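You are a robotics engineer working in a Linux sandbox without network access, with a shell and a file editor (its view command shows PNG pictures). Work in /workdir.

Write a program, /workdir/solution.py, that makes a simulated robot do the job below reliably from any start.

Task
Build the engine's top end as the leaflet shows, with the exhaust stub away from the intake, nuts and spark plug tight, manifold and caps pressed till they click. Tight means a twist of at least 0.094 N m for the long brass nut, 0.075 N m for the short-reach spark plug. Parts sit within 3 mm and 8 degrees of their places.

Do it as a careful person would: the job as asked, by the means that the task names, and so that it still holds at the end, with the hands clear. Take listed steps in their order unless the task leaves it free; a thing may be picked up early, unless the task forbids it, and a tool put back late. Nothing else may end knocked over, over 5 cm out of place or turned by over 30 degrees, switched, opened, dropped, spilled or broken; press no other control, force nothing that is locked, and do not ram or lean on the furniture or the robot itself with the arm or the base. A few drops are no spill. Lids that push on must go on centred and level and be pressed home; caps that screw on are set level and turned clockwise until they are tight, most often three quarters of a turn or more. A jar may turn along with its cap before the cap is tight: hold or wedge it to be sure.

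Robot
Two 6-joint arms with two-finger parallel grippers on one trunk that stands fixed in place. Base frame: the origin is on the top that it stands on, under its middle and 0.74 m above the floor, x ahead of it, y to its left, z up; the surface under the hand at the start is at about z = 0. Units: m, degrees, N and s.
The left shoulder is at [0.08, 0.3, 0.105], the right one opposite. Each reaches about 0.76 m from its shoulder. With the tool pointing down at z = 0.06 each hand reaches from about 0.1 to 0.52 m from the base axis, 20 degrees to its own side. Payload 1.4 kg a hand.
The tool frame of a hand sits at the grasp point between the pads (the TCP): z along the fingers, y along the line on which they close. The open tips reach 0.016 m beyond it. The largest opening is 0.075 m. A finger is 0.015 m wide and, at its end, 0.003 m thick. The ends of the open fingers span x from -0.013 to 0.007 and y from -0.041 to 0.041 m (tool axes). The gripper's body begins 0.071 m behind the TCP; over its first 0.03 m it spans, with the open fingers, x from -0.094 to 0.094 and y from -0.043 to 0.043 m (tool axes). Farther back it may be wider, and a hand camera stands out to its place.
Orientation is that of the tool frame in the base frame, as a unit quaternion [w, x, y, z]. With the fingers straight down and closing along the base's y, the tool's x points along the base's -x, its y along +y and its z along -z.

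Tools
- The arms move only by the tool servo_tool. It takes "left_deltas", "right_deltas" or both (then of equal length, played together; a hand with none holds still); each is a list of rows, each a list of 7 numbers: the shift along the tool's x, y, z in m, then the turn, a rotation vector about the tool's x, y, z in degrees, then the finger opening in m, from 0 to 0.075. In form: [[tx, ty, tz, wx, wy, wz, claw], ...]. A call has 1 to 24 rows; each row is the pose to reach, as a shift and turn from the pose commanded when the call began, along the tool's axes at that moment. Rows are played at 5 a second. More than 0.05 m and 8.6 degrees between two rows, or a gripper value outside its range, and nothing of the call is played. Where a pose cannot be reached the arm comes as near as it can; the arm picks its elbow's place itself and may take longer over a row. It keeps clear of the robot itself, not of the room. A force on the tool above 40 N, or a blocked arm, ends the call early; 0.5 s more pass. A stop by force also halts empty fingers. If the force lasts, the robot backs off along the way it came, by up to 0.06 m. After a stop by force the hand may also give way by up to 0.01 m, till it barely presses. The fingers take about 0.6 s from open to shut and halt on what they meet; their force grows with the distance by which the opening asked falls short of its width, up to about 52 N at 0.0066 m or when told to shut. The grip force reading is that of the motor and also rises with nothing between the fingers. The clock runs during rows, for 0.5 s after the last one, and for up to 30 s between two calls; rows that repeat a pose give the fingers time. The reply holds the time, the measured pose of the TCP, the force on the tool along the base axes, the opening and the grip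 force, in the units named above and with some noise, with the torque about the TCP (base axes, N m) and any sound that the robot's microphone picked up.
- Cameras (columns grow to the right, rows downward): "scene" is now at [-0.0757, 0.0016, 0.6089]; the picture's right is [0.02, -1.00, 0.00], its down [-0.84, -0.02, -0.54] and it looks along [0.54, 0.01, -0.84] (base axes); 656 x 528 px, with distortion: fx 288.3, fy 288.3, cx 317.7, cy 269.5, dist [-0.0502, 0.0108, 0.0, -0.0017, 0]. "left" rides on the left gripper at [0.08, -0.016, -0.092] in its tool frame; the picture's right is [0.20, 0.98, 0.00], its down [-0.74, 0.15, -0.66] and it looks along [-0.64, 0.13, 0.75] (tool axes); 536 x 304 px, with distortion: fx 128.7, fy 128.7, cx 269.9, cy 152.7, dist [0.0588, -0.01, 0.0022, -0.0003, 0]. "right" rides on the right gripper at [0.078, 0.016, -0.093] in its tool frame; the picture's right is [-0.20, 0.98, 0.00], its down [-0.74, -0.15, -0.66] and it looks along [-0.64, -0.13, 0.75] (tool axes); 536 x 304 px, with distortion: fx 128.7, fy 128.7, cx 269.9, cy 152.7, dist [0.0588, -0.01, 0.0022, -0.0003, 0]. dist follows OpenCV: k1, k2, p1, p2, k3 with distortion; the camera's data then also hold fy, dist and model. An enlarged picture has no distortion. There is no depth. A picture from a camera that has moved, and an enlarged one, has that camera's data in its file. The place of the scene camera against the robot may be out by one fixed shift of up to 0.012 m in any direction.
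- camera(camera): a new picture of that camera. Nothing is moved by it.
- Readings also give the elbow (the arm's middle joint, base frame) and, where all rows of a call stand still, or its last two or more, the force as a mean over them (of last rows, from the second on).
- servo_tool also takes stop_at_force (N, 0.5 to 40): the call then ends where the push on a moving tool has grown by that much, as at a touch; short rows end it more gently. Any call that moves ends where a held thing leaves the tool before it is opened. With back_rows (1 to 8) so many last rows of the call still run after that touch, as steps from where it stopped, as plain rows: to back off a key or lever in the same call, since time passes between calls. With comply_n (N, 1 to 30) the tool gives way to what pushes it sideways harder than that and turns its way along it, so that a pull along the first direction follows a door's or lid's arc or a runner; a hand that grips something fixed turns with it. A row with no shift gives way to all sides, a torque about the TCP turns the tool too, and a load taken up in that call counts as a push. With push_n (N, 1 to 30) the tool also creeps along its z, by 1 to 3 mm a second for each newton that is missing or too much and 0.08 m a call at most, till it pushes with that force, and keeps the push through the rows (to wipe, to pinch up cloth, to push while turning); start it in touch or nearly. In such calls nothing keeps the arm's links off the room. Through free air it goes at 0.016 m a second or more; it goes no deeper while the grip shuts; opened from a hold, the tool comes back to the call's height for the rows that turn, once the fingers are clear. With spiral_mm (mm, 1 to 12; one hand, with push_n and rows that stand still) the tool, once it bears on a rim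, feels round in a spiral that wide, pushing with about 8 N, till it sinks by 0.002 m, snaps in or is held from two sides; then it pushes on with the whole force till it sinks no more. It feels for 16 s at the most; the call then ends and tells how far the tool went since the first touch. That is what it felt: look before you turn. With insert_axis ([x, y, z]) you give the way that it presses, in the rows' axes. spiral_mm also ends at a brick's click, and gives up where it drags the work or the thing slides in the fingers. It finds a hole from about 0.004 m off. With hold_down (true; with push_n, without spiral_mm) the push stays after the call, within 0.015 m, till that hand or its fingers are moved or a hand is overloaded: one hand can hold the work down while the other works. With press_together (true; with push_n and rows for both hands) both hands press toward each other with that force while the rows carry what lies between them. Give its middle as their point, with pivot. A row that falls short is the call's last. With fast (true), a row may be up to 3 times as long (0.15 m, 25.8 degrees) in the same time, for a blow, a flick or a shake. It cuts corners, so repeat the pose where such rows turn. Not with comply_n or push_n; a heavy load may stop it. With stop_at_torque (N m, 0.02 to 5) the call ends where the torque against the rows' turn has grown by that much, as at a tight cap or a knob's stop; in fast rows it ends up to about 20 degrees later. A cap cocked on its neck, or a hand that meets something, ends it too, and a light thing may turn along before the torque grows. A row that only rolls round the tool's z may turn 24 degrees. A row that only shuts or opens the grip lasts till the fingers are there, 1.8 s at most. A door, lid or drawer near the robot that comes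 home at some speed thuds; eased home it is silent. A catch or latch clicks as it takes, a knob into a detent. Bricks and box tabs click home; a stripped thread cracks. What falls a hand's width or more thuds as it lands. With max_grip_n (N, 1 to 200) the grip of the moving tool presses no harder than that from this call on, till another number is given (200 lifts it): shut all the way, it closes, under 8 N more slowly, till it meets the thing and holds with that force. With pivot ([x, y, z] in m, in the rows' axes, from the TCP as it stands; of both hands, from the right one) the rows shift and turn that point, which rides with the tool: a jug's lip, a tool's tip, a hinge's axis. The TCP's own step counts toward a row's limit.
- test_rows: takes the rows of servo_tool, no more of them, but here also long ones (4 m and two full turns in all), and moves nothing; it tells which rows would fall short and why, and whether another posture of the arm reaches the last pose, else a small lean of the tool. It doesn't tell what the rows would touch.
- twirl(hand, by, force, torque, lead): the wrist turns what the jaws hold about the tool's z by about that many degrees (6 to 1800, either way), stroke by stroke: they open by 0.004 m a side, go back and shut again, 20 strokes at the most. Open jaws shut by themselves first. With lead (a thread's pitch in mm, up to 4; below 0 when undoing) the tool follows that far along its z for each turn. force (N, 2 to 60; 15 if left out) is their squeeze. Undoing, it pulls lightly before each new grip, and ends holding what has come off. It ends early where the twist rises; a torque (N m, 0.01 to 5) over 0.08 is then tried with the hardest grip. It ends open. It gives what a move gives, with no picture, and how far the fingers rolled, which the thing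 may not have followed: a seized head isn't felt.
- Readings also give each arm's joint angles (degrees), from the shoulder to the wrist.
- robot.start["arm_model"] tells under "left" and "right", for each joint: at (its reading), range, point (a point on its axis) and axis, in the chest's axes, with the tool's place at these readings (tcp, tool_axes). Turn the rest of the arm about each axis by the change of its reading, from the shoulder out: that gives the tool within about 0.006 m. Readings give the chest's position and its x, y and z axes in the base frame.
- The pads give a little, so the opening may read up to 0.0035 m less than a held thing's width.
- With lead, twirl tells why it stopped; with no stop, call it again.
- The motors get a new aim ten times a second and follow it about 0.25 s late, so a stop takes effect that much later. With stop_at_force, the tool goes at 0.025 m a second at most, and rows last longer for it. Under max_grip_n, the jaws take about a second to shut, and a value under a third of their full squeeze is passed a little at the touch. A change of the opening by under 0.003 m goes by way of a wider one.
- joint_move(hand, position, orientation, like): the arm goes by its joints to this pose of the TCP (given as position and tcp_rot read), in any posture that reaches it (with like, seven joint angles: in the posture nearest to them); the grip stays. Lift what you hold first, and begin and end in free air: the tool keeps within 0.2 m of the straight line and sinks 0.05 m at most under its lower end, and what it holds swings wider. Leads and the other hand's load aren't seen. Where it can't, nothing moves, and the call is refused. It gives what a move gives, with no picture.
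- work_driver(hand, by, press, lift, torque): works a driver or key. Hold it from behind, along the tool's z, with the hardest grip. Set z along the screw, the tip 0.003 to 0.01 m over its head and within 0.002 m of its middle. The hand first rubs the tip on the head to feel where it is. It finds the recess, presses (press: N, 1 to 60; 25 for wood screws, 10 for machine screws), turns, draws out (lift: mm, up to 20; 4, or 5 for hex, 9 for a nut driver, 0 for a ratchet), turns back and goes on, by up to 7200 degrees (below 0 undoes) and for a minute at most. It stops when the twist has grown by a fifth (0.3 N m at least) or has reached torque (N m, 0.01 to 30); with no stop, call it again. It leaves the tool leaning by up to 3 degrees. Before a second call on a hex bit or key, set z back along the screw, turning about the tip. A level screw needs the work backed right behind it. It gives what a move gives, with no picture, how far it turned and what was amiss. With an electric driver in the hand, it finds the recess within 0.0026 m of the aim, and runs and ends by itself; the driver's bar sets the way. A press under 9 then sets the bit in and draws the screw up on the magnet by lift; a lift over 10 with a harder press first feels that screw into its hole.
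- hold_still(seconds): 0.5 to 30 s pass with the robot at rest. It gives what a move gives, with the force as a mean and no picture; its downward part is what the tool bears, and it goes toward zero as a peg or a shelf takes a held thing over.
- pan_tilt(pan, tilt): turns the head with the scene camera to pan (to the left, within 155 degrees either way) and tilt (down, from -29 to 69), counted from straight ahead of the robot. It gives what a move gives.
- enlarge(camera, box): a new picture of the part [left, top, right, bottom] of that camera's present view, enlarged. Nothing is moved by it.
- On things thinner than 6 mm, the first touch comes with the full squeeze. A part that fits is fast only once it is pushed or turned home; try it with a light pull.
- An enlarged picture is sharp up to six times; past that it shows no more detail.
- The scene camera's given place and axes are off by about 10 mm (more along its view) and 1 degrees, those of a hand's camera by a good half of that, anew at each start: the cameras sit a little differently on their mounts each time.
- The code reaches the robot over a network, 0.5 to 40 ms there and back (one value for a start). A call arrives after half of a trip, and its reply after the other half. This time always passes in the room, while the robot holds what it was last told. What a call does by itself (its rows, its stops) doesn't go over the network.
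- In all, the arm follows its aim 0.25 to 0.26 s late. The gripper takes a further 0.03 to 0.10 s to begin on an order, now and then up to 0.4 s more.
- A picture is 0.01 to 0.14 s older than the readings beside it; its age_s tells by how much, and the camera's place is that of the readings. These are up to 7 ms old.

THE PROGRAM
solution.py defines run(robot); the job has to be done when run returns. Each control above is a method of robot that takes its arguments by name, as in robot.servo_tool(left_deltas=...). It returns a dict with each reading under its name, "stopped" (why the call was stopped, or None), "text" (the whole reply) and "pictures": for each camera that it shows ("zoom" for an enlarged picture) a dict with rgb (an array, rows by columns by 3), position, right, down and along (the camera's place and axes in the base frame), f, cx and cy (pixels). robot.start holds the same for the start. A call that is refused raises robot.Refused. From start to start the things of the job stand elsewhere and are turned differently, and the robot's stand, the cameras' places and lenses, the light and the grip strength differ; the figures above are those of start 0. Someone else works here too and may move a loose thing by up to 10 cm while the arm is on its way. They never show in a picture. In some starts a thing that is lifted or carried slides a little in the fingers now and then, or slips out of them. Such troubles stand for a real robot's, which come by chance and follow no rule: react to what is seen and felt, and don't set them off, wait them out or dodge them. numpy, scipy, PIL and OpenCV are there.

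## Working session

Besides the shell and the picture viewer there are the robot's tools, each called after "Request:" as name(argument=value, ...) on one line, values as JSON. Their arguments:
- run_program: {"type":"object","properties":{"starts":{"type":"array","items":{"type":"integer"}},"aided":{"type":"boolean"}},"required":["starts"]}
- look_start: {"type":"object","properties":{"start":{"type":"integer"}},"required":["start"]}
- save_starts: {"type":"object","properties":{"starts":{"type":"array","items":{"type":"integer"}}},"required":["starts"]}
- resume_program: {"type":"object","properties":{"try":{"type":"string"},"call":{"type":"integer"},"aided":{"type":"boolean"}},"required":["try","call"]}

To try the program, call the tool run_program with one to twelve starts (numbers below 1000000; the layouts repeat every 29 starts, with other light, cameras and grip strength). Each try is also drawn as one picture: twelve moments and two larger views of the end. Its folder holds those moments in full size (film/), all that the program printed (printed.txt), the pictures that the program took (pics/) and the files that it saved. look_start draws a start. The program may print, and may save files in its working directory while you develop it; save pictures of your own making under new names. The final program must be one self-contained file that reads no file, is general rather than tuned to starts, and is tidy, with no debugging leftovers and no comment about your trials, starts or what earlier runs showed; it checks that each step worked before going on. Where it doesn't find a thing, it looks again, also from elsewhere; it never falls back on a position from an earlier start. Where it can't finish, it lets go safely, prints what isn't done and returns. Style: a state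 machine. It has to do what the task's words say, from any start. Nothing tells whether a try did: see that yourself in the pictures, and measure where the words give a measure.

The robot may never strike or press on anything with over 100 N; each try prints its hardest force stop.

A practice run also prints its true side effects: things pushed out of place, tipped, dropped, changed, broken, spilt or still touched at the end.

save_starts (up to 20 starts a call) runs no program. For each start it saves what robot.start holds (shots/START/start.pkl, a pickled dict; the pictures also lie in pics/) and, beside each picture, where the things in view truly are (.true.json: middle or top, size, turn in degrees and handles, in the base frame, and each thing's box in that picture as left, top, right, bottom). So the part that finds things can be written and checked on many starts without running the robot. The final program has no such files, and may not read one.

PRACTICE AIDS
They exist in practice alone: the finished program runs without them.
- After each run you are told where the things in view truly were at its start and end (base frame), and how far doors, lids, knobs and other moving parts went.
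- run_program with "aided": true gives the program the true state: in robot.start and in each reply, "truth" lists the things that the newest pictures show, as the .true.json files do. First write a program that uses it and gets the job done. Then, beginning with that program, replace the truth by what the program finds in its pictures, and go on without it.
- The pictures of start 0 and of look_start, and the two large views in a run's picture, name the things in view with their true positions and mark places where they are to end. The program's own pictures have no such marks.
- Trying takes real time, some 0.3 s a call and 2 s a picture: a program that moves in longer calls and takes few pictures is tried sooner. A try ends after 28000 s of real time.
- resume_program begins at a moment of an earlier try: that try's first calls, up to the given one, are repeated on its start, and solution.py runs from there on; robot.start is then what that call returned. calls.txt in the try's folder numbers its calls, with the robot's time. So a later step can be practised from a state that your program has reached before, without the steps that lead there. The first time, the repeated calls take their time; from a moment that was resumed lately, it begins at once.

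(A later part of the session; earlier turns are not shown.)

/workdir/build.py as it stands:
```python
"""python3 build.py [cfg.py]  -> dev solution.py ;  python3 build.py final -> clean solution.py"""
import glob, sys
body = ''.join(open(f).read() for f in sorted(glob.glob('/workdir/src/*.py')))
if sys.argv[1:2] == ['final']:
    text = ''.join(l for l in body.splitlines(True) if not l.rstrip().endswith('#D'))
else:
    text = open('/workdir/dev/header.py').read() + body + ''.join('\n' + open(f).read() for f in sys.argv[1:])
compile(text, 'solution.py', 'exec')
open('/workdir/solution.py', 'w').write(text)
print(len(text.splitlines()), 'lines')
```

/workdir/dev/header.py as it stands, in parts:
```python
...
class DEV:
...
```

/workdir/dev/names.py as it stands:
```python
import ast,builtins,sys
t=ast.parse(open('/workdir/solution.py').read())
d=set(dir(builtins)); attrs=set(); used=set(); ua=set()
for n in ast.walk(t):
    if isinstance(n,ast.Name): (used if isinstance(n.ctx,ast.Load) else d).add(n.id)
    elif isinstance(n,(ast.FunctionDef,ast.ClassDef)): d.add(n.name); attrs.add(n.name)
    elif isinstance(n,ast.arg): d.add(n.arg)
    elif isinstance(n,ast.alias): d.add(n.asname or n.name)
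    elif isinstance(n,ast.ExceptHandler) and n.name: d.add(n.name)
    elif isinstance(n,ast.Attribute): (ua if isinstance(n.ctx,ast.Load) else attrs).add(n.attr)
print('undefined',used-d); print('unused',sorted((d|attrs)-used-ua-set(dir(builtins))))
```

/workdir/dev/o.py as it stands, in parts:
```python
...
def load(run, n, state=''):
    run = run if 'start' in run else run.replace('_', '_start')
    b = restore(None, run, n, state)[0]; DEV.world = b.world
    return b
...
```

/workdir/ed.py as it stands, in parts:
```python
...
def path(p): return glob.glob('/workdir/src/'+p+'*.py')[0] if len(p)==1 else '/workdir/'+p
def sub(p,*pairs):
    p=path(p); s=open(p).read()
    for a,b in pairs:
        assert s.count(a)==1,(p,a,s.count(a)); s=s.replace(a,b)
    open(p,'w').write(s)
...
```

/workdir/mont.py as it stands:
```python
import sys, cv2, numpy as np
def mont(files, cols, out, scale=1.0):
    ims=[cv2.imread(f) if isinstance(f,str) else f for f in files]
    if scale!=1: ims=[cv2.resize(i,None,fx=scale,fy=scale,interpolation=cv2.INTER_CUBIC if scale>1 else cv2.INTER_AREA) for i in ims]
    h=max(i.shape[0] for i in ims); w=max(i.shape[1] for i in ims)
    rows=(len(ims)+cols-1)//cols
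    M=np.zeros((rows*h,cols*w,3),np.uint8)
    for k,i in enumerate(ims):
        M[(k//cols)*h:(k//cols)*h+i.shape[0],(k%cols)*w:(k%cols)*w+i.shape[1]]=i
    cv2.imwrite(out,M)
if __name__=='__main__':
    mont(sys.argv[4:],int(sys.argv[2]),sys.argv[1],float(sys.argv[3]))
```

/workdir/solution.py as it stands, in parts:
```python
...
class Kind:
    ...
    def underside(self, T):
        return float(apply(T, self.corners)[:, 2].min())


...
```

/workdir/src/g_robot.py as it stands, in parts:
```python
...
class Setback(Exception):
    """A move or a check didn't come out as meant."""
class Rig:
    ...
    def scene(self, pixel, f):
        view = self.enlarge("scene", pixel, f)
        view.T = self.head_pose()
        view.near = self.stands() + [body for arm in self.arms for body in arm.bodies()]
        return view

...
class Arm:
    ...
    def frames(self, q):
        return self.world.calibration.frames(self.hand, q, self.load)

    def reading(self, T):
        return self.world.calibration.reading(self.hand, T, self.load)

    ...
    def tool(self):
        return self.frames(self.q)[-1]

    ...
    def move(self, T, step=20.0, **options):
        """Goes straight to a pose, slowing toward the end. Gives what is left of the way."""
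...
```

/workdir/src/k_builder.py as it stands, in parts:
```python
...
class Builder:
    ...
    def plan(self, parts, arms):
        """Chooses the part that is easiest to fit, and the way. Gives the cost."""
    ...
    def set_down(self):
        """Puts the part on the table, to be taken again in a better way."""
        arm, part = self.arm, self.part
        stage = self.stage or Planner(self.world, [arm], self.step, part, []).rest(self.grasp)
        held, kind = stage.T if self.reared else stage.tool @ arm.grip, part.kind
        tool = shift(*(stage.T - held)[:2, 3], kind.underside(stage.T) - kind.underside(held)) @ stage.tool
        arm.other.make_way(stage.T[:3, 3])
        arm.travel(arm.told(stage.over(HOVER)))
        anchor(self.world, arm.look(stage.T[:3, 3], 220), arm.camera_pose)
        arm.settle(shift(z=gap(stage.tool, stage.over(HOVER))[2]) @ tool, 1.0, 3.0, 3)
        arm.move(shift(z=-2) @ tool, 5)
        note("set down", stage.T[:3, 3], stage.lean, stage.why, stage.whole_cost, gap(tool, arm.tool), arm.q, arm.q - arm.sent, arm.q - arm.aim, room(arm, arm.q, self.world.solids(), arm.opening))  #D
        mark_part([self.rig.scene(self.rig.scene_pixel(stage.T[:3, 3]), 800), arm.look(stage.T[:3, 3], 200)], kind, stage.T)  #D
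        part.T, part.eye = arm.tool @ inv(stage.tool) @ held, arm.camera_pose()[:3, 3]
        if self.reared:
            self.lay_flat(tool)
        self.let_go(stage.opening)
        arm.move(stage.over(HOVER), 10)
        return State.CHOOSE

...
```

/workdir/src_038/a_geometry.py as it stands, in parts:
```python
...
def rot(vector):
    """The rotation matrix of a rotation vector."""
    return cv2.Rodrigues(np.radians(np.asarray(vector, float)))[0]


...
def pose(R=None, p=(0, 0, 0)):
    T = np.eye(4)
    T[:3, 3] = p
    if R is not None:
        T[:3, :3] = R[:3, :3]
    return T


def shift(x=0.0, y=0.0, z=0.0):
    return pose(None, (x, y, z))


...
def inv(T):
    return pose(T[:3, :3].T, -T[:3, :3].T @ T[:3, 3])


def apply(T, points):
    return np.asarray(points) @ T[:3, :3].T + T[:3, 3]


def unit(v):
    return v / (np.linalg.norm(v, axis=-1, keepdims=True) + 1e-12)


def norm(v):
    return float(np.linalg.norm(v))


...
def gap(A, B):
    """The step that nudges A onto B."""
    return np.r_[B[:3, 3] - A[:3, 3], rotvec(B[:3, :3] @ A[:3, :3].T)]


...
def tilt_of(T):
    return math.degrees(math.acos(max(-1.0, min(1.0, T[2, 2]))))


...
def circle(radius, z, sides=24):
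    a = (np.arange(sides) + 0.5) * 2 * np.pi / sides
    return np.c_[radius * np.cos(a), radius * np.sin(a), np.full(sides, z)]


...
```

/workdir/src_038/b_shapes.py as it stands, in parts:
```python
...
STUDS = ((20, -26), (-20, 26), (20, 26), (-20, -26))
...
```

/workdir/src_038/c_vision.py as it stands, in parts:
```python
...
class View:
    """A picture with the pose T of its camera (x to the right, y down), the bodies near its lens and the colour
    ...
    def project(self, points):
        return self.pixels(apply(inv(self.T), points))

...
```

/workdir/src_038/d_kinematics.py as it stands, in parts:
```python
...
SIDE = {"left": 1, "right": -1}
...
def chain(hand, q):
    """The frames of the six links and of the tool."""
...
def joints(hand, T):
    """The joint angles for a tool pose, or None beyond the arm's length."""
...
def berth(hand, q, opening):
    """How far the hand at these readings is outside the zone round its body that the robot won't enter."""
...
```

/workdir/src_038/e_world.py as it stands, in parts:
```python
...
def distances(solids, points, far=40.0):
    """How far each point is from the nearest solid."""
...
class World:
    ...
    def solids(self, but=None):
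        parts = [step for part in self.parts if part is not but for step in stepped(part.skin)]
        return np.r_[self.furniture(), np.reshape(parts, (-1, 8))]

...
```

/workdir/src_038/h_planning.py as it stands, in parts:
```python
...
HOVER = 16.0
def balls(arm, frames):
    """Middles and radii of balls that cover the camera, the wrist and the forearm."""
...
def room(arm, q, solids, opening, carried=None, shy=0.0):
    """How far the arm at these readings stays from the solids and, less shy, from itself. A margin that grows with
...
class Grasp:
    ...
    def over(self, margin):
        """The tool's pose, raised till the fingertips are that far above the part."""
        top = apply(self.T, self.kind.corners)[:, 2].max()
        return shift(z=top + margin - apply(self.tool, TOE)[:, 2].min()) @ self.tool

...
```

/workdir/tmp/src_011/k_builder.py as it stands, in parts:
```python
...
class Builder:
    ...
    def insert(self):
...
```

View /workdir/tmp/a.png

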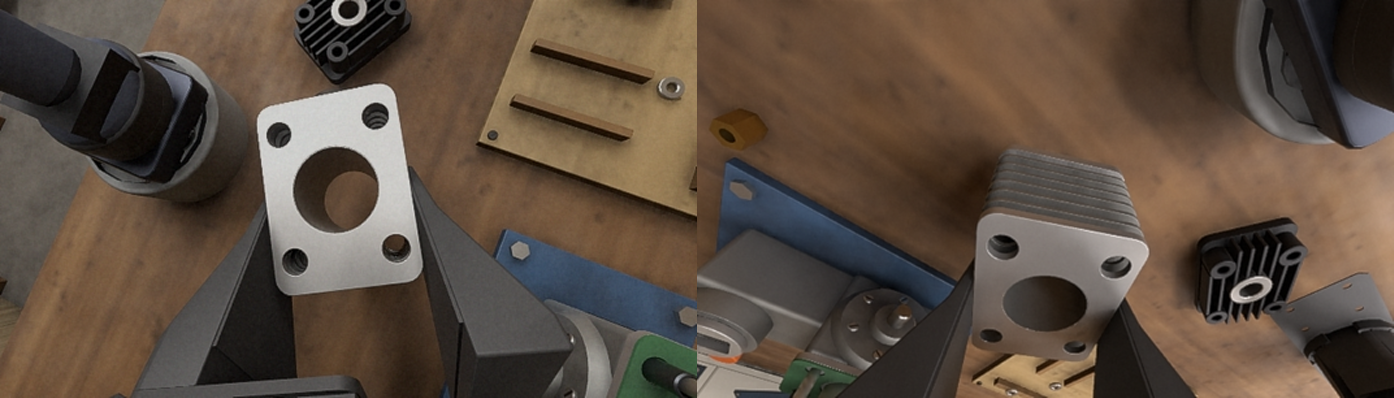

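```bash
cd /workdir && sed -n 1,47p src/h_planning.py; cat > tmp/q.py <<'EOF'
exec(open('/workdir/dev/o.py').read())
import json
b=load('039_start298',170,'SET_DOWN')
b=b[0] if isinstance(b,tuple) else b
arm=b.arm; w=b.world
d=json.load(open('/workdir/runs/038_start298/pics/218_zoom.json'))
C=pose(np.array([d['right'],d['down'],d['along']]).T,1000*np.array(d['position']))
q=joints('left',C@inv(arm.given_mount)); print('q',q.round(1))
T=arm.frames(q)[-1]; print(T.round(2), 180-tilt_of(T))
S=w.solids(); walls=S[S[:,7]>18]
for dz in (0,-10,-20,-30,-38):
    qq=arm.reading(shift(z=dz)@T); F=arm.frames(qq)
    print(dz,qq.round(1),'room',room(arm,qq,walls,72),'berth',berth('left',qq,58),[apply(inv(F[-1]),(x,y,178)).round(0) for x,y in STUDS], apply(inv(F[-1]),(-29,39,84)).round(0))
print([f[:3,3].round(0) for f in F])
EOF
python3 tmp/q.py; grep -n "def load" -A6 dev/o.py
```

```text
# ---------------------------------------------------------------- planning ways and grasps

HOVER = 16.0


def balls(arm, frames):
    """Middles and radii of balls that cover the camera, the wrist and the forearm."""
    lens = apply(arm.mount, (0, 0, -12))
    on_tool = [lens, 0.65 * lens + (0, 0, -42), 0.3 * lens + (0, 0, -84), (-44, 0, -115), (-44, 0, -166)]
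    elbow, wrist = frames[2, :3, 3], frames[3, :3, 3]
    forearm = wrist + np.linspace(0, 1, 5)[:, None] * (elbow - wrist)
    return (np.r_[apply(frames[-1], on_tool), apply(frames[3], [(70, 0, 50)]), forearm],
            np.array([18, 10, 10, 42, 42, 38, 42, 44, 48, 54, 60]))


def room(arm, q, solids, opening, carried=None, shy=0.0):
    """How far the arm at these readings stays from the solids and, less shy, from itself. A margin that grows with
    the distance from the fingertips is taken off."""
    allowed = berth(arm.hand, q, opening) - 4
    if allowed < -5:
        return allowed
    frames = arm.frames(q)
    skin = hand_skin(opening) if carried is None else np.r_[hand_skin(opening), carried]
    middles, radii = balls(arm, frames)
    points = apply(frames[-1], skin)
    apart = np.r_[distances(solids, points, 25.0), distances(solids, middles, radii.max() + 25.0)]
    for limb, low, high, radius in ((frames[1], 40, 264, 22 + shy), (frames[0], -105, 35, 38 + shy)):
        x, y, z = apply(inv(limb), np.r_[points, middles[:4]]).T
        apart[:len(x)] = np.minimum(apart[:len(x)], np.sqrt(x * x + y * y + (z - np.clip(z, low, high)) ** 2) - radius)
    return float(min(allowed, (apart - np.r_[0.04 * np.maximum(TIP - skin[:, 2], 0), radii + 4]).min()))


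def raised(arm, q, height):
    """Readings with the tool that much higher, drawn away from the arm's foot if it is close to it, and leaning
    outward no more than the wrist needs."""
    T = chain(arm.hand, q)[-1]
    outward = np.clip(200 - norm((T[:3, 3] - foot(arm.hand))[:2]), 0, 0.7 * height)
    T = shift(*outward * turn(2, q[0])[:2, 0], height) @ T
    for lean in range(0, 80, 3):
        higher = joints(arm.hand, nudged(T, np.r_[0, 0, 0, -lean * turn(2, q[0])[:3, 1]]))
        if leeway(higher) >= min(leeway(q), 1.0) - 0.01:
            return higher if berth(arm.hand, higher, arm.opening) > 4 else None
    return None


13:def load(run, n, state=''):
14-    run = run if 'start' in run else run.replace('_', '_start')
15-    b = restore(None, run, n, state)[0]; DEV.world = b.world
16-    return b
17-np.set_printoptions(precision=1, suppress=True, linewidth=160)
18-def looks(run):
19-    """yields (state, n, builder after, views) for every survey or search step"""Traceback (most recent call last):
  File "/workdir/tmp/q.py", line 8, in <module>
    q=joints('left',C@inv(arm.given_mount)); print('q',q.round(1))
                                                       ^^^^^^^
AttributeError: 'NoneType' object has no attribute 'round'
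```

```bash
cd /workdir && grep -n "class View" -A16 src/c_vision.py; cat > tmp/q.py <<'EOF'
exec(open('/workdir/dev/o.py').read())
import json
b=load('039_start298',170,'SET_DOWN'); w=b.world
for n in (206,218,229):
  d=json.load(open(f'/workdir/runs/038_start298/pics/{n}_zoom.json'))
  C=pose(np.array([d['right'],d['down'],d['along']]).T,1000*np.array(d['position']))
  for arm in b.rig.arms:
    Tr=C@inv(arm.given_mount); q=joints(arm.hand,Tr); print(n,arm.hand,'q',q,Tr[:3,3],'y-axis z %.2f'%Tr[2,1],'slant %.0f'%(180-tilt_of(Tr)))
    if q is None or abs(Tr[2,1])>.12 or n!=218: continue
    T=arm.frames(q)[-1]; print(T.round(2))
    S=w.solids(); walls=S[S[:,7]>18]
    for dz in (0,-10,-20,-30,-38):
        qq=arm.reading(shift(z=dz)@T); F=arm.frames(qq)
        print(dz,qq.round(1),'room %.1f'%room(arm,qq,walls,72),'berth %.1f'%berth(arm.hand,qq,58),[apply(inv(F[-1]),(x,y,178)).round(0) for x,y in STUDS], apply(inv(F[-1]),(-29,39,84)).round(0))
    print([f[:3,3].round(0) for f in F]); print(balls(arm,F)[0])
EOF
python3 tmp/q.py
```

```text
14:class View:
15-    """A picture with the pose T of its camera (x to the right, y down), the bodies near its lens and the colour
16-    that wood has in it."""
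17-
18-    def __init__(self, picture):
19-        self._take(picture["rgb"], float(picture["f"]), np.array([picture["cx"], picture["cy"]], float))
20-        self.dist = picture.get("dist")
21-        u, _, vt = np.linalg.svd(np.array([picture[k] for k in ("right", "down", "along")], float).T)
22-        self.read = pose(u @ vt, 1000 * np.asarray(picture["position"], float))
23-        self.T = self.read
24-        self.near, self.explained = [], None
25-        colours = colour_of(self.rgb[::6, ::6].reshape(-1, 3))
26-        self.wood = np.median(colours[colours[:, 1:].sum(1) >= np.median(colours[:, 1:].sum(1))], 0)
27-
28-    def _take(self, rgb, f, centre):
29-        self.rgb, self.f, self.centre = np.ascontiguousarray(rgb, np.uint8), f, centre
30-        self.height, self.width = self.rgb.shape[:2]
206 left q [ -27.    -6.1   51.8    1.1    9.1 -159. ] [422.1 127.7  86.7] y-axis z -0.35 slant 44
206 right q [ 64.9  61.3 -51.1  69.  -43.  -98.4] [420.9 128.2  85.5] y-axis z -0.09 slant 44
218 left q None [148.5  -4.2 110.3] y-axis z -0.26 slant 50
218 right q [ 44.3 -10.3  50.8  29.1  46.8 113.2] [149.1  -5.1 109. ] y-axis z 0.05 slant 50
[[  -0.4    0.9   -0.3 -155.9]
 [   0.6    0.5    0.6   33.7]
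 [   0.7    0.    -0.7   98. ]
 [   0.     0.     0.     1. ]]
0 [ 44.3 -10.3  50.8  29.1  46.8 113.2] room 6.7 berth 77.0 [array([ -41.,  125., -154.]), array([   4.,  116., -107.]), array([ -11.,  151., -120.]), array([ -26.,   90., -140.])] [-54. 112. -31.]
-10 [ 44.3  -9.   52.3  26.3  46.8 113.2] room 4.1 berth 72.1 [array([ -34.,  125., -161.]), array([  11.,  117., -114.]), array([  -4.,  151., -127.]), array([ -19.,   91., -147.])] [-47. 112. -38.]
-20 [ 44.3  -7.6  53.8  23.3  46.8 113.2] room 3.5 berth 68.3 [array([ -27.,  126., -168.]), array([  18.,  117., -120.]), array([   4.,  152., -134.]), array([ -12.,   91., -154.])] [-39. 112. -45.]
-30 [ 44.3  -6.   55.2  20.3  46.8 113.2] room 3.5 berth 65.0 [array([ -19.,  126., -174.]), array([  26.,  118., -127.]), array([  11.,  152., -141.]), array([  -5.,   91., -161.])] [-32. 113. -51.]
-38 [ 44.3  -4.6  56.2  17.9  46.8 113.2] room 3.5 berth 63.0 [array([ -13.,  126., -180.]), array([  31.,  118., -133.]), array([  17.,  152., -146.]), array([   1.,   92., -166.])] [-26. 113. -57.]
[array([-237., -253.,  100.]), array([-222., -239.,  101.]), array([-239., -254.,  364.]), array([ -98., -113.,  209.]), array([-82., -98., 139.]), array([-82., -98., 139.]), array([-156.,   34.,   60.])]
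[[-135.2   31.9  190.8]
 [-128.     5.6  173.8]
 [-120.7  -20.7  156.8]
 [-100.1  -65.5  106.7]
 [ -82.5  -98.3  141.7]
 [ -49.3  -64.6  157.4]
 [ -97.9 -113.   209.3]
 [-133.2 -148.2  247.9]
 [-168.6 -183.5  286.4]
 [-203.9 -218.7  325. ]
 [-239.2 -253.9  363.5]]
229 left q [ -75.1   34.5  -25.6  121.6    1.4 -174. ] [136.3  11.8 132.7] y-axis z 0.05 slant 41
229 right q [ 71.7 -14.9  31.7  37.   19.5 -43.7] [135.4  12.9 133.7] y-axis z -0.21 slant 40
```

```bash
cd /workdir && cat >> tmp/q.py <<'EOF'
print('----')
arm=b.rig.arms[1]
for dz in (0,-10,-20,-38):
    qq=arm.reading(shift(z=dz)@T); F=arm.frames(qq)
    print(dz,'link4',apply(inv(F[3]),(-20,-26,178)).round(0),'link5',apply(inv(F[4]),(-20,-26,178)).round(0), 'intake',apply(inv(F[-1]),(-18,-82,79)).round(0), 'nose',apply(inv(F[-1]),(-33,0,75)).round(0),apply(inv(F[-1]),(-56,0,49)).round(0))
# draw the wrist ball in scene pictures
import glob
ims=[]
for run,n,st in (('039_start298',196,'ALIGN'),):
    bb=load(run,n,st)
    a=bb.arm; print(a.hand,a.q)
for s in (0,5,7):
    import pickle
    S=pickle.load(open(f'/workdir/shots/{s}/start.pkl','rb'))
    v=View(S['pictures']['scene']); im=cv2.resize(v.rgb[:,:,::-1],None,fx=3,fy=3,interpolation=cv2.INTER_CUBIC)
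    for h in SIDE:
        w_,*vv=S[h+'_tcp_rot']; R=rot(unit(np.array(vv,float))*2*math.degrees(math.atan2(norm(vv),w_)))
        F=chain(h,joints(h,pose(R,1000*np.array(S[h+'_position']))))
        for z,col in ((30,(0,255,0)),(60,(0,255,255)),(90,(0,0,255))):
            for u in v.project(apply(F[3],circle(30,z,40)+(74,0,0))): cv2.circle(im,tuple((u*3+1).astype(int).tolist()),1,col,-1)
    ims.append(im[:420])
cv2.imwrite('/workdir/tmp/a.png',(255*(np.vstack(ims)/255)**.6).astype(np.uint8))
EOF
python3 tmp/q.py | sed -n '/----/,$p'; grep -n joint_move runs/038_start303/calls.txt
```

```text
----
0 link4 [101.   7.  91.] link5 [ 24. -14.  91.] intake [-132.   60. -109.] nose [-81.  88. -48.] [-92.  67. -23.]
-10 link4 [91.  7. 94.] link5 [17. -7. 94.] intake [-124.   61. -116.] nose [-74.  89. -55.] [-85.  68. -29.]
-20 link4 [82.  6. 97.] link5 [10. -1. 97.] intake [-117.   61. -123.] nose [-67.  89. -62.] [-77.  68. -36.]
-38 link4 [ 65.   6. 102.] link5 [ -2.  11. 102.] intake [-104.   62. -135.] nose [-54.  90. -74.] [-64.  69. -49.]
right [ 40.1   9.5 -22.3  78.3  24.1 -42.7]
666:666 1243.6 s joint_move
673:673 1249.8 s joint_move
```

View /workdir/runs/038_start298/film/07_289s.png

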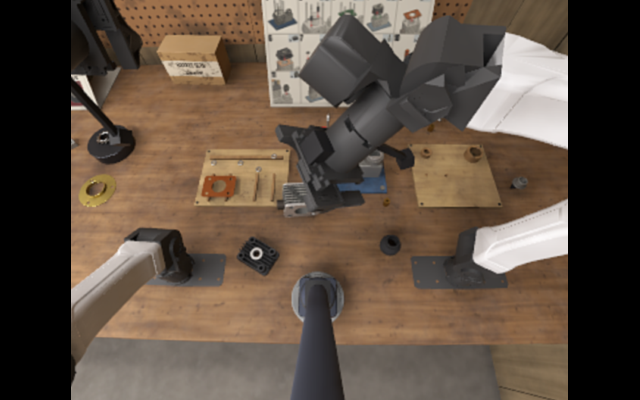

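View /workdir/tmp/a.png

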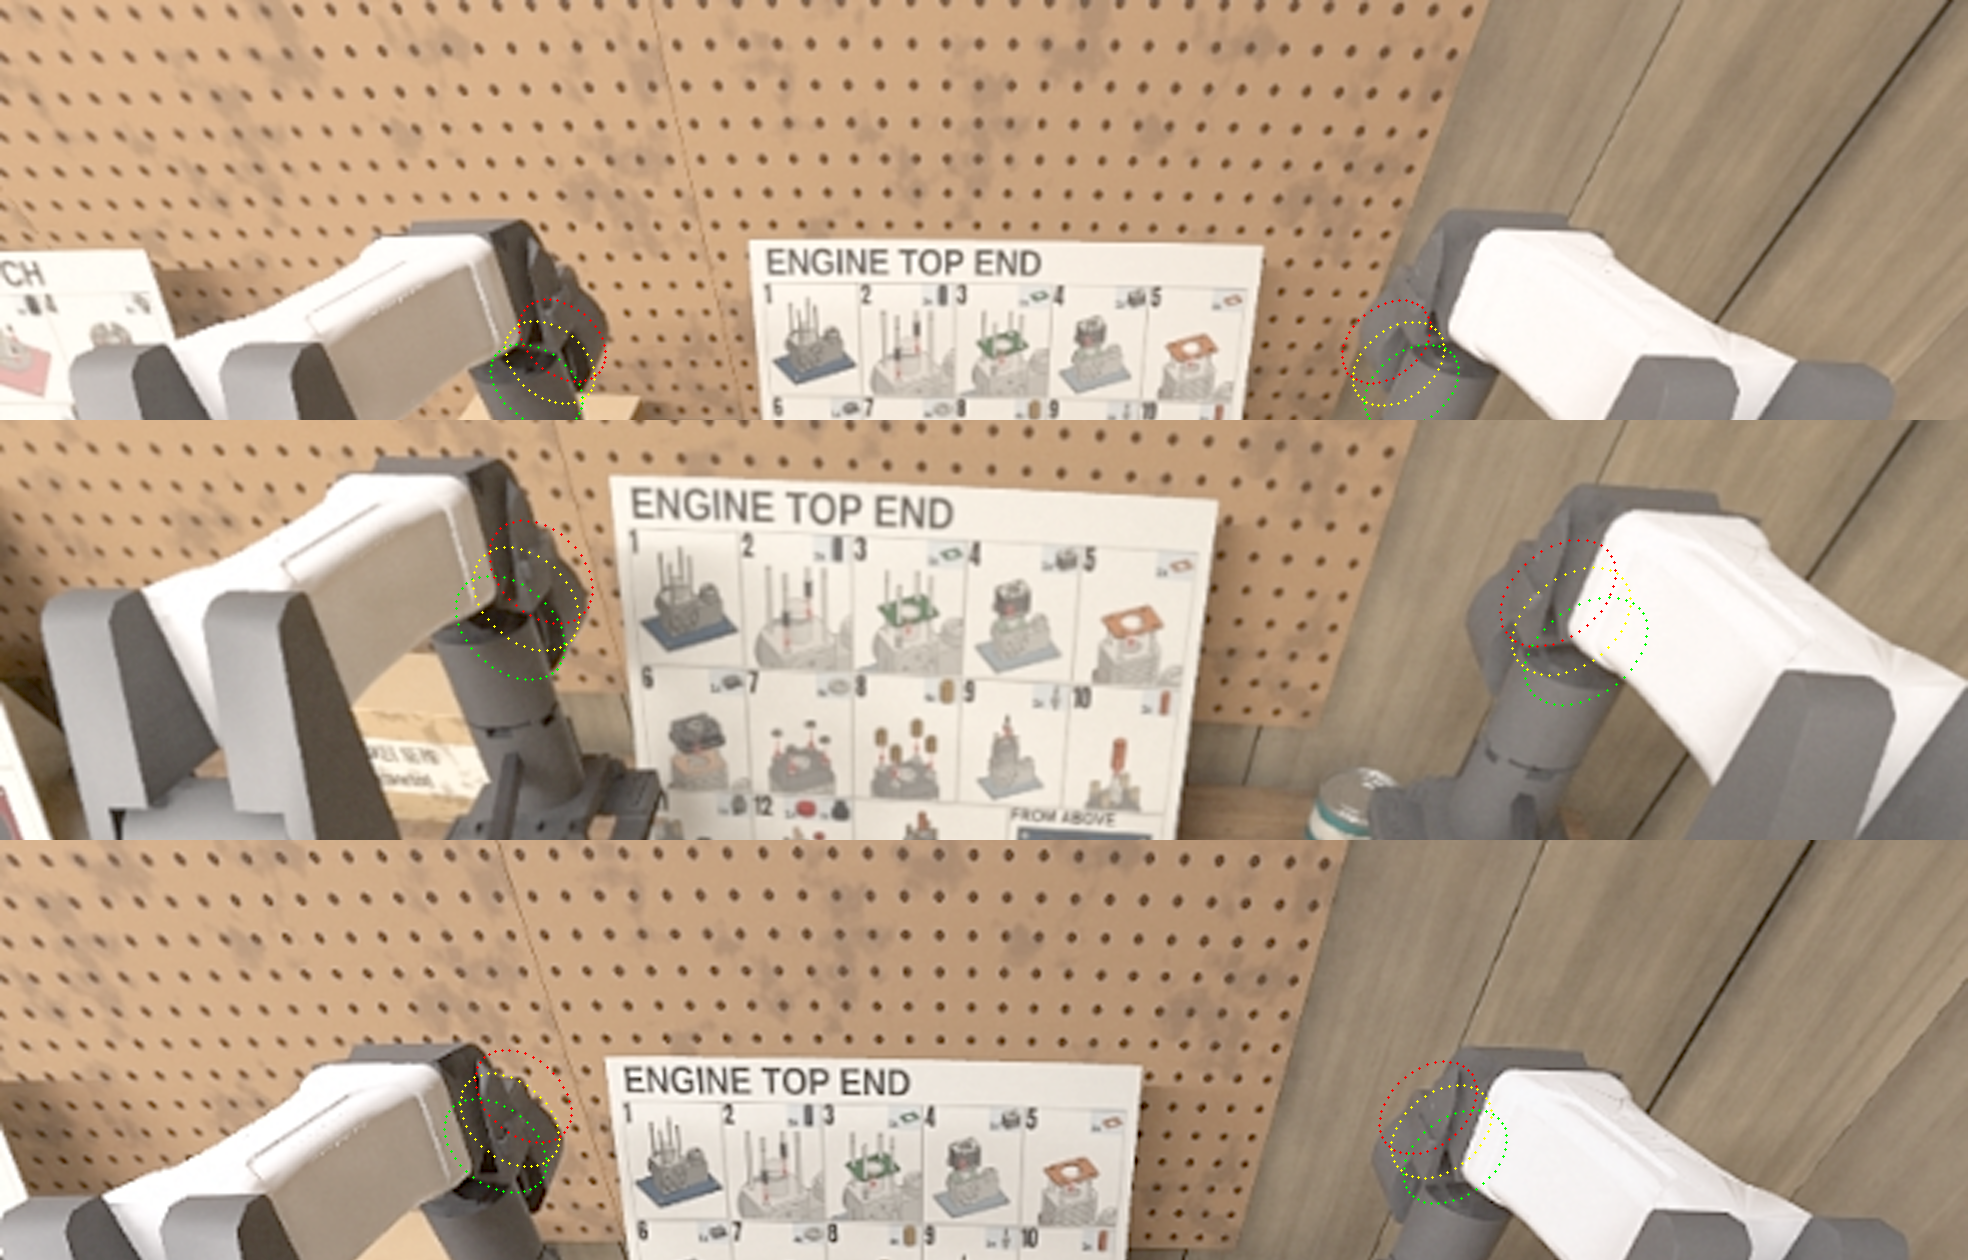

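```bash
cd /workdir && cat > tmp/e39.py <<'EOF'
from ed import *
sub('h',("""    return (np.r_[apply(frames[-1], on_tool), apply(frames[3], [(70, 0, 50)]), forearm],
            np.array([18, 10, 10, 42, 42, 38, 42, 44, 48, 54, 60]))""",
"""    return (np.r_[apply(frames[-1], on_tool), apply(frames[3], [(70, 0, 50), (72, 0, 76)]), forearm],
            np.array([18, 10, 10, 42, 42, 38, 38, 42, 44, 48, 54, 60]))"""))
s=open('/workdir/src/k_builder.py').read()
import re
s=re.sub(r'        mark_part\(\[self.rig.scene.*\n','',s)
open('/workdir/src/k_builder.py','w').write(s)
sub('k',("""        part.T, part.eye = arm.tool @ inv(stage.tool) @ held""",
"""        if gap(tool, arm.tool)[2] > 16 or norm(gap(tool, arm.tool)[3:]) > 8:
            arm.move(stage.over(HOVER), 10)
            self.stage = None
            raise Setback("the hand is held up above the table")
        part.T, part.eye = arm.tool @ inv(stage.tool) @ held"""))
EOF
PYTHONPATH=. python3 tmp/e39.py; cat > tmp/q2.py <<'EOF'
exec(open('/workdir/dev/o.py').read())
import glob,sys,time
DEV.out=lambda l:None
for d in sorted(glob.glob('/workdir/marks/'+sys.argv[1])):
    run=d.split('/')[-1]
    for f in sorted(glob.glob(d+'/*_TAKE.pkl')+glob.glob(d+'/*_SCREW.pkl')):
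        n,st=f.split('/')[-1][:-4].split('_',1)
        try: b=load(run,int(n),st)
        except Exception as e: continue
        a=b.arm; S=b.world.solids(but=b.part)
        Ts=[b.grasp.tool]+([b.stage.tool] if b.stage else []) if st=='TAKE' else [b.fitter.tool(0,yaw=y) for y in (*b.fitter.stroke,0)]
        c=min(distances(S,apply(a.frames(a.reading(T))[3],[(72,0,76)]),80)[0]-42 for T in Ts if a.reading(T) is not None)
        if c<6:
            old=b.grasp.whole_cost
            new=b.plan([b.part],b.rig.arms) if st=='TAKE' else -1
            print(run,n,st,b.part.kind.name,'clear %.1f old grasp %.1f new plan %.1f grasp %.1f'%(c,old,new,b.grasp.whole_cost),flush=True)
EOF
(timeout 170 python3 tmp/q2.py '03[45]_*' & timeout 170 python3 tmp/q2.py '03[67]_*'; wait); python3 - <<'EOF'
import glob,re
# how far set-downs stayed above their goal: compare TCP z after descent with z before
for d in sorted(glob.glob('/workdir/runs/03[3-7]_*')):
    N=open(d+'/notes.txt').read()
    for m in re.finditer(r'^(\d+) \S+ == SET_DOWN (.*)\n(?:.*\n)*?(\d+) \S+ == (\w+).*\n(.*)',N,re.M):
        print(d[-11:],m[1],m[2],m[3],m[4],end=' | ')
EOF
```

```text
034_start29 0096 TAKE dowel clear -0.5 old grasp 0.7 new plan 1.9 grasp 0.9
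037_start113 0838 TAKE manifold clear 0.8 old grasp 0.1 new plan 0.3 grasp 0.1
037_start90 0200 TAKE cylinder clear -16.2 old grasp 3.8 new plan 5.8 grasp 1.2
037_start90 0203 TAKE cylinder clear -15.2 old grasp 2.5 new plan 6.6 grasp 2.0
037_start90 0288 TAKE head clear 4.4 old grasp 2.1 new plan 4.0 grasp 2.2
034_start29 0571 TAKE nut clear -16.4 old grasp 3.5 new plan 11.7 grasp 4.9
037_start90 0808 TAKE reed valve clear -7.3 old grasp 0.2 new plan 8.5 grasp 0.2
034_start61 0111 TAKE dowel clear 3.7 old grasp 1.9 new plan 5.0 grasp 2.2
034_start61 0327 TAKE head clear -9.6 old grasp 0.4 new plan 4.3 grasp 2.7
034_start61 0825 TAKE reed valve clear -17.1 old grasp 0.4 new plan 8.5 grasp 0.2
034_start78 0089 TAKE dowel clear -2.4 old grasp 1.1 new plan 4.2 grasp 2.5
034_start83 0538 TAKE nut clear -10.0 old grasp 4.2 new plan 9.1 grasp 5.1
035_start33 0098 TAKE dowel clear 4.0 old grasp 1.0 new plan 2.1 grasp 1.2
035_start33 0165 TAKE dowel clear 5.5 old grasp 1.9 new plan 4.8 grasp 1.9
035_start33 0232 TAKE cylinder clear -3.6 old grasp 1.0 new plan 2.4 grasp 1.5
035_start45 0741 TAKE spark plug clear 3.1 old grasp 8.1 new plan 16.5 grasp 8.1
035_start45 0743 TAKE spark plug clear 3.2 old grasp 7.8 new plan 16.2 grasp 7.8
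035_start46 0138 TAKE dowel clear -6.7 old grasp 1.4 new plan 3.4 grasp 1.1
035_start46 0206 TAKE cylinder clear -1.6 old grasp 1.0 new plan 2.4 grasp 1.3
033_start32 171 dowel 179 CHOOSE | 033_start32 226 dowel 232 CHOOSE | 033_start32 320 dowel 327 CHOOSE | 033_start32 414 dowel 422 CHOOSE | 033_start32 982 nut 989 CHOOSE | 033_start54 161 cylinder 170 CHOOSE | 033_start55 577 nut 585 CHOOSE | 034_start29 577 nut 585 CHOOSE | 034_start37 179 cylinder 186 CHOOSE | 034_start37 259 head 266 CHOOSE | 034_start40 578 nut 585 CHOOSE | 034_start42 517 nut 526 CHOOSE | 034_start47 586 spark plug 593 CHOOSE | 034_start61 216 cylinder 224 CHOOSE | 034_start61 236 cylinder 243 CHOOSE | 034_start61 640 nut 647 CHOOSE | 034_start61 728 spark plug 737 CHOOSE | 034_start78 168 cylinder 177 CHOOSE | 034_start78 276 head gasket 283 RECOVER | 034_start83 199 cylinder 206 CHOOSE | 034_start83 614 nut 622 CHOOSE | 035_start30 153 cylinder 160 CHOOSE | 035_start31 268 head 275 CHOOSE | 035_start31 608 nut 614 CHOOSE | 035_start33 155 dowel 163 CHOOSE | 035_start34 242 cylinder 250 CHOOSE | 035_start38 597 nut 603 CHOOSE | 035_start41 123 dowel 131 CHOOSE | 035_start45 261 cylinder 270 CHOOSE | 035_start45 750 spark plug 757 CHOOSE | 035_start46 594 nut 602 CHOOSE | 36_start102 180 cylinder 188 CHOOSE | 36_start106 656 suppressor cap 662 CHOOSE | 36_start107 205 cylinder 213 CHOOSE | 36_start109 566 spark plug 574 CHOOSE | 036_start94 161 cylinder 168 CHOOSE | 036_start99 120 dowel 129 CHOOSE | 37_start111 664 suppressor cap 671 CHOOSE | 37_start113 216 cylinder 225 CHOOSE | 37_start113 671 nut 679 CHOOSE | 037_start90 648 nut 656 CHOOSE | 037_start98 530 nut 537 CHOOSE | 
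```

```bash
cd /workdir && cat > tmp/q3.py <<'EOF'
exec(open('/workdir/dev/o.py').read())
import glob,re
for d in sorted(glob.glob('/workdir/runs/03[3-7]_*')):
    N=open(d+'/notes.txt').read(); run=d.split('/')[-1]
    for m in re.finditer(r'^(\d+) \S+ == SET_DOWN (.*)\n(?:.*\n)*?(\d+) \S+ == (\w+).*\n(.*)',N,re.M):
        try:
            a,c=load(run,int(m[1]),'SET_DOWN'),load(run,int(m[3]),m[4])
            g=gap(a.stage.T,c.part.T) if a.stage else np.zeros(6)
            print(m[2][:5],'%.0f/%.0f'%(c.part.kind.underside(c.part.T),norm(g[3:])),end=' | ')
        except Exception as e: print('x',end=' ')
EOF
python3 tmp/q3.py; python3 build.py final && python3 dev/names.py | head -1; python3 -c "import solution"; diff solution.py solution_038.txt; python3 - <<'EOF'
import json,glob,sys
sys.path.insert(0,'/workdir')
from mont import mont
L=[l.split() for l in open('/workdir/runs/038_start303/calls.txt')]
print(' '.join(f'{l[0]}:{l[1]}{l[3][0]}' for l in L[660:700]))
pics=sorted(glob.glob('/workdir/runs/038_start303/pics/*zoom.png'),key=lambda f:int(f.split('/')[-1].split('_')[0]))
E=[int(l[0]) for l in L if l[3]=='enlarge']
sel=[p for p,n in zip(pics,E) if 666<n<690][:6]; print(len(pics),len(E),sel)
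mont(sel,3,'/workdir/tmp/a.png',0.7)
EOF
```

```text
dowel 1/0 | dowel 10/0 | dowel 10/0 | dowel 1/0 | nut 6/0 | cylin 4/1 | nut 3/120 | nut 6/2 | cylin 4/0 | head 1/1 | nut 3/120 | nut 1/60 | spark 8/0 | cylin 6/0 | cylin 14/4 | nut 5/60 | spark 11/0 | cylin 2/60 | head  9/0 | cylin 1/0 | nut 1/180 | cylin 4/0 | head 4/0 | nut 2/120 | dowel 0/0 | cylin 1/1 | nut 1/60 | dowel 0/0 | cylin 1/0 | spark 4/120 | nut 1/0 | cylin 3/1 | suppr 1/75 | cylin 3/60 | spark 3/180 | cylin 3/0 | dowel 4/0 | suppr 2/0 | cylin 1/0 | nut 4/120 | nut 5/59 | nut 3/0 | 2747 lines
undefined set()
1398,1400d1397
<         start = self.sent + self.deflection(self.sent, self.load)
<         lead = [] if options.get("fast") else self.rows(path[:1], 47, 8.2, start)[:-1]
<         path, claws = [*lead, *path], [claws[0]] * len(lead) + list(claws)
1428,1429c1425,1426
<     def rows(self, corners, step, swing=7.6, start=None):
<         """Readings that lead from the start, or the present aim, through the corners in steps that one row can take."""
---
>     def rows(self, corners, step, swing=7.6):
>         """Readings that lead from the present aim through the corners in steps that one row can take."""
1431c1428
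<         for a, b in zip([self.aim if start is None else start, *corners], corners):
---
>         for a, b in zip([self.aim, *corners], corners):
1522,1523c1519,1520
<     return (np.r_[apply(frames[-1], on_tool), apply(frames[3], [(70, 0, 50), (72, 0, 76)]), forearm],
<             np.array([18, 10, 10, 42, 42, 38, 38, 42, 44, 48, 54, 60]))
---
>     return (np.r_[apply(frames[-1], on_tool), apply(frames[3], [(70, 0, 50)]), forearm],
>             np.array([18, 10, 10, 42, 42, 38, 42, 44, 48, 54, 60]))
2556,2559d2552
<         if gap(tool, arm.tool)[2] > 16 or norm(gap(tool, arm.tool)[3:]) > 8:
<             arm.move(stage.over(HOVER), 10)
<             self.stage = None
<             raise Setback("the hand is held up above the table")
2718c2711
<                 arm.play([arm.q] * 3, [max(arm.opening + 6, self.grasp.opening if self.grasp else 0)] * 3)
---
>                 arm.claw = max(arm.opening + 6, self.grasp.opening if self.grasp else 0)
661:1219.1s 662:1223.9s 663:1228.6s 664:1233.2s 665:1242.9s 666:1243.6j 667:1245.0s 668:1246.9s 669:1246.9e 670:1247.0e 671:1247.0e 672:1249.0s 673:1249.8j 674:1251.3s 675:1251.3e 676:1251.4e 677:1251.4e 678:1255.0s 679:1255.0e 680:1255.8s 681:1256.9s 682:1258.0s 683:1259.6s 684:1261.1s 685:1262.0s 686:1263.5s 687:1264.8s 688:1267.1s 689:1267.2e 690:1267.2e 691:1267.3e 692:1272.6s 693:1272.6e 694:1274.5s 695:1275.2s 696:1275.9s 697:1277.0s 698:1277.8s 699:1278.9s 700:1280.0s
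267 267 ['/workdir/runs/038_start303/pics/721_zoom.png', '/workdir/runs/038_start303/pics/722_zoom.png', '/workdir/runs/038_start303/pics/723_zoom.png', '/workdir/runs/038_start303/pics/727_zoom.png', '/workdir/runs/038_start303/pics/728_zoom.png', '/workdir/runs/038_start303/pics/729_zoom.png']
```

View /workdir/tmp/a.png

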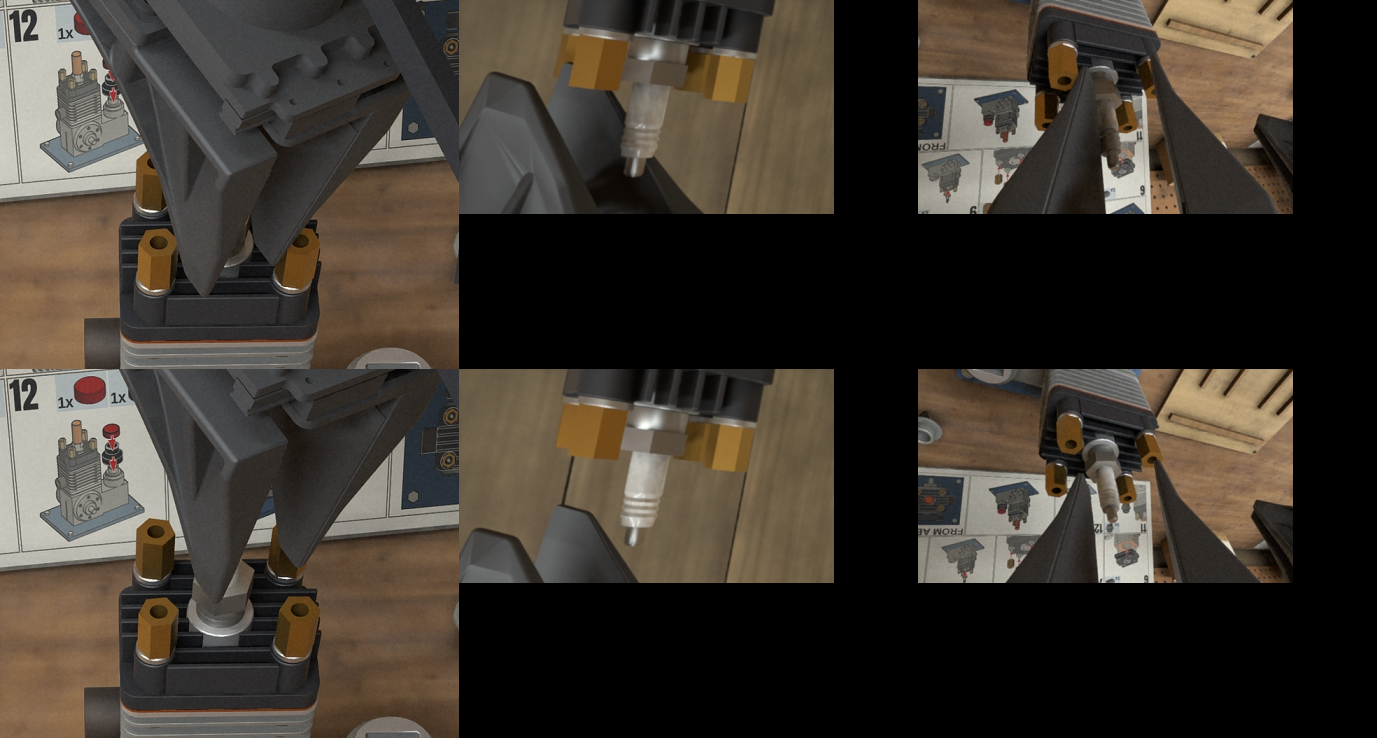

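```bash
cd /workdir && python3 -c "import solution; print('ok')" && wc -l solution.py && cp solution.py solution_040.txt && ls runs | tail -12
```

```text
ok
2747 solution.py
037_start115
037_start90
037_start98
038_start290
038_start291
038_start292
038_start294
038_start295
038_start298
038_start303
038_start306
039_start298
```

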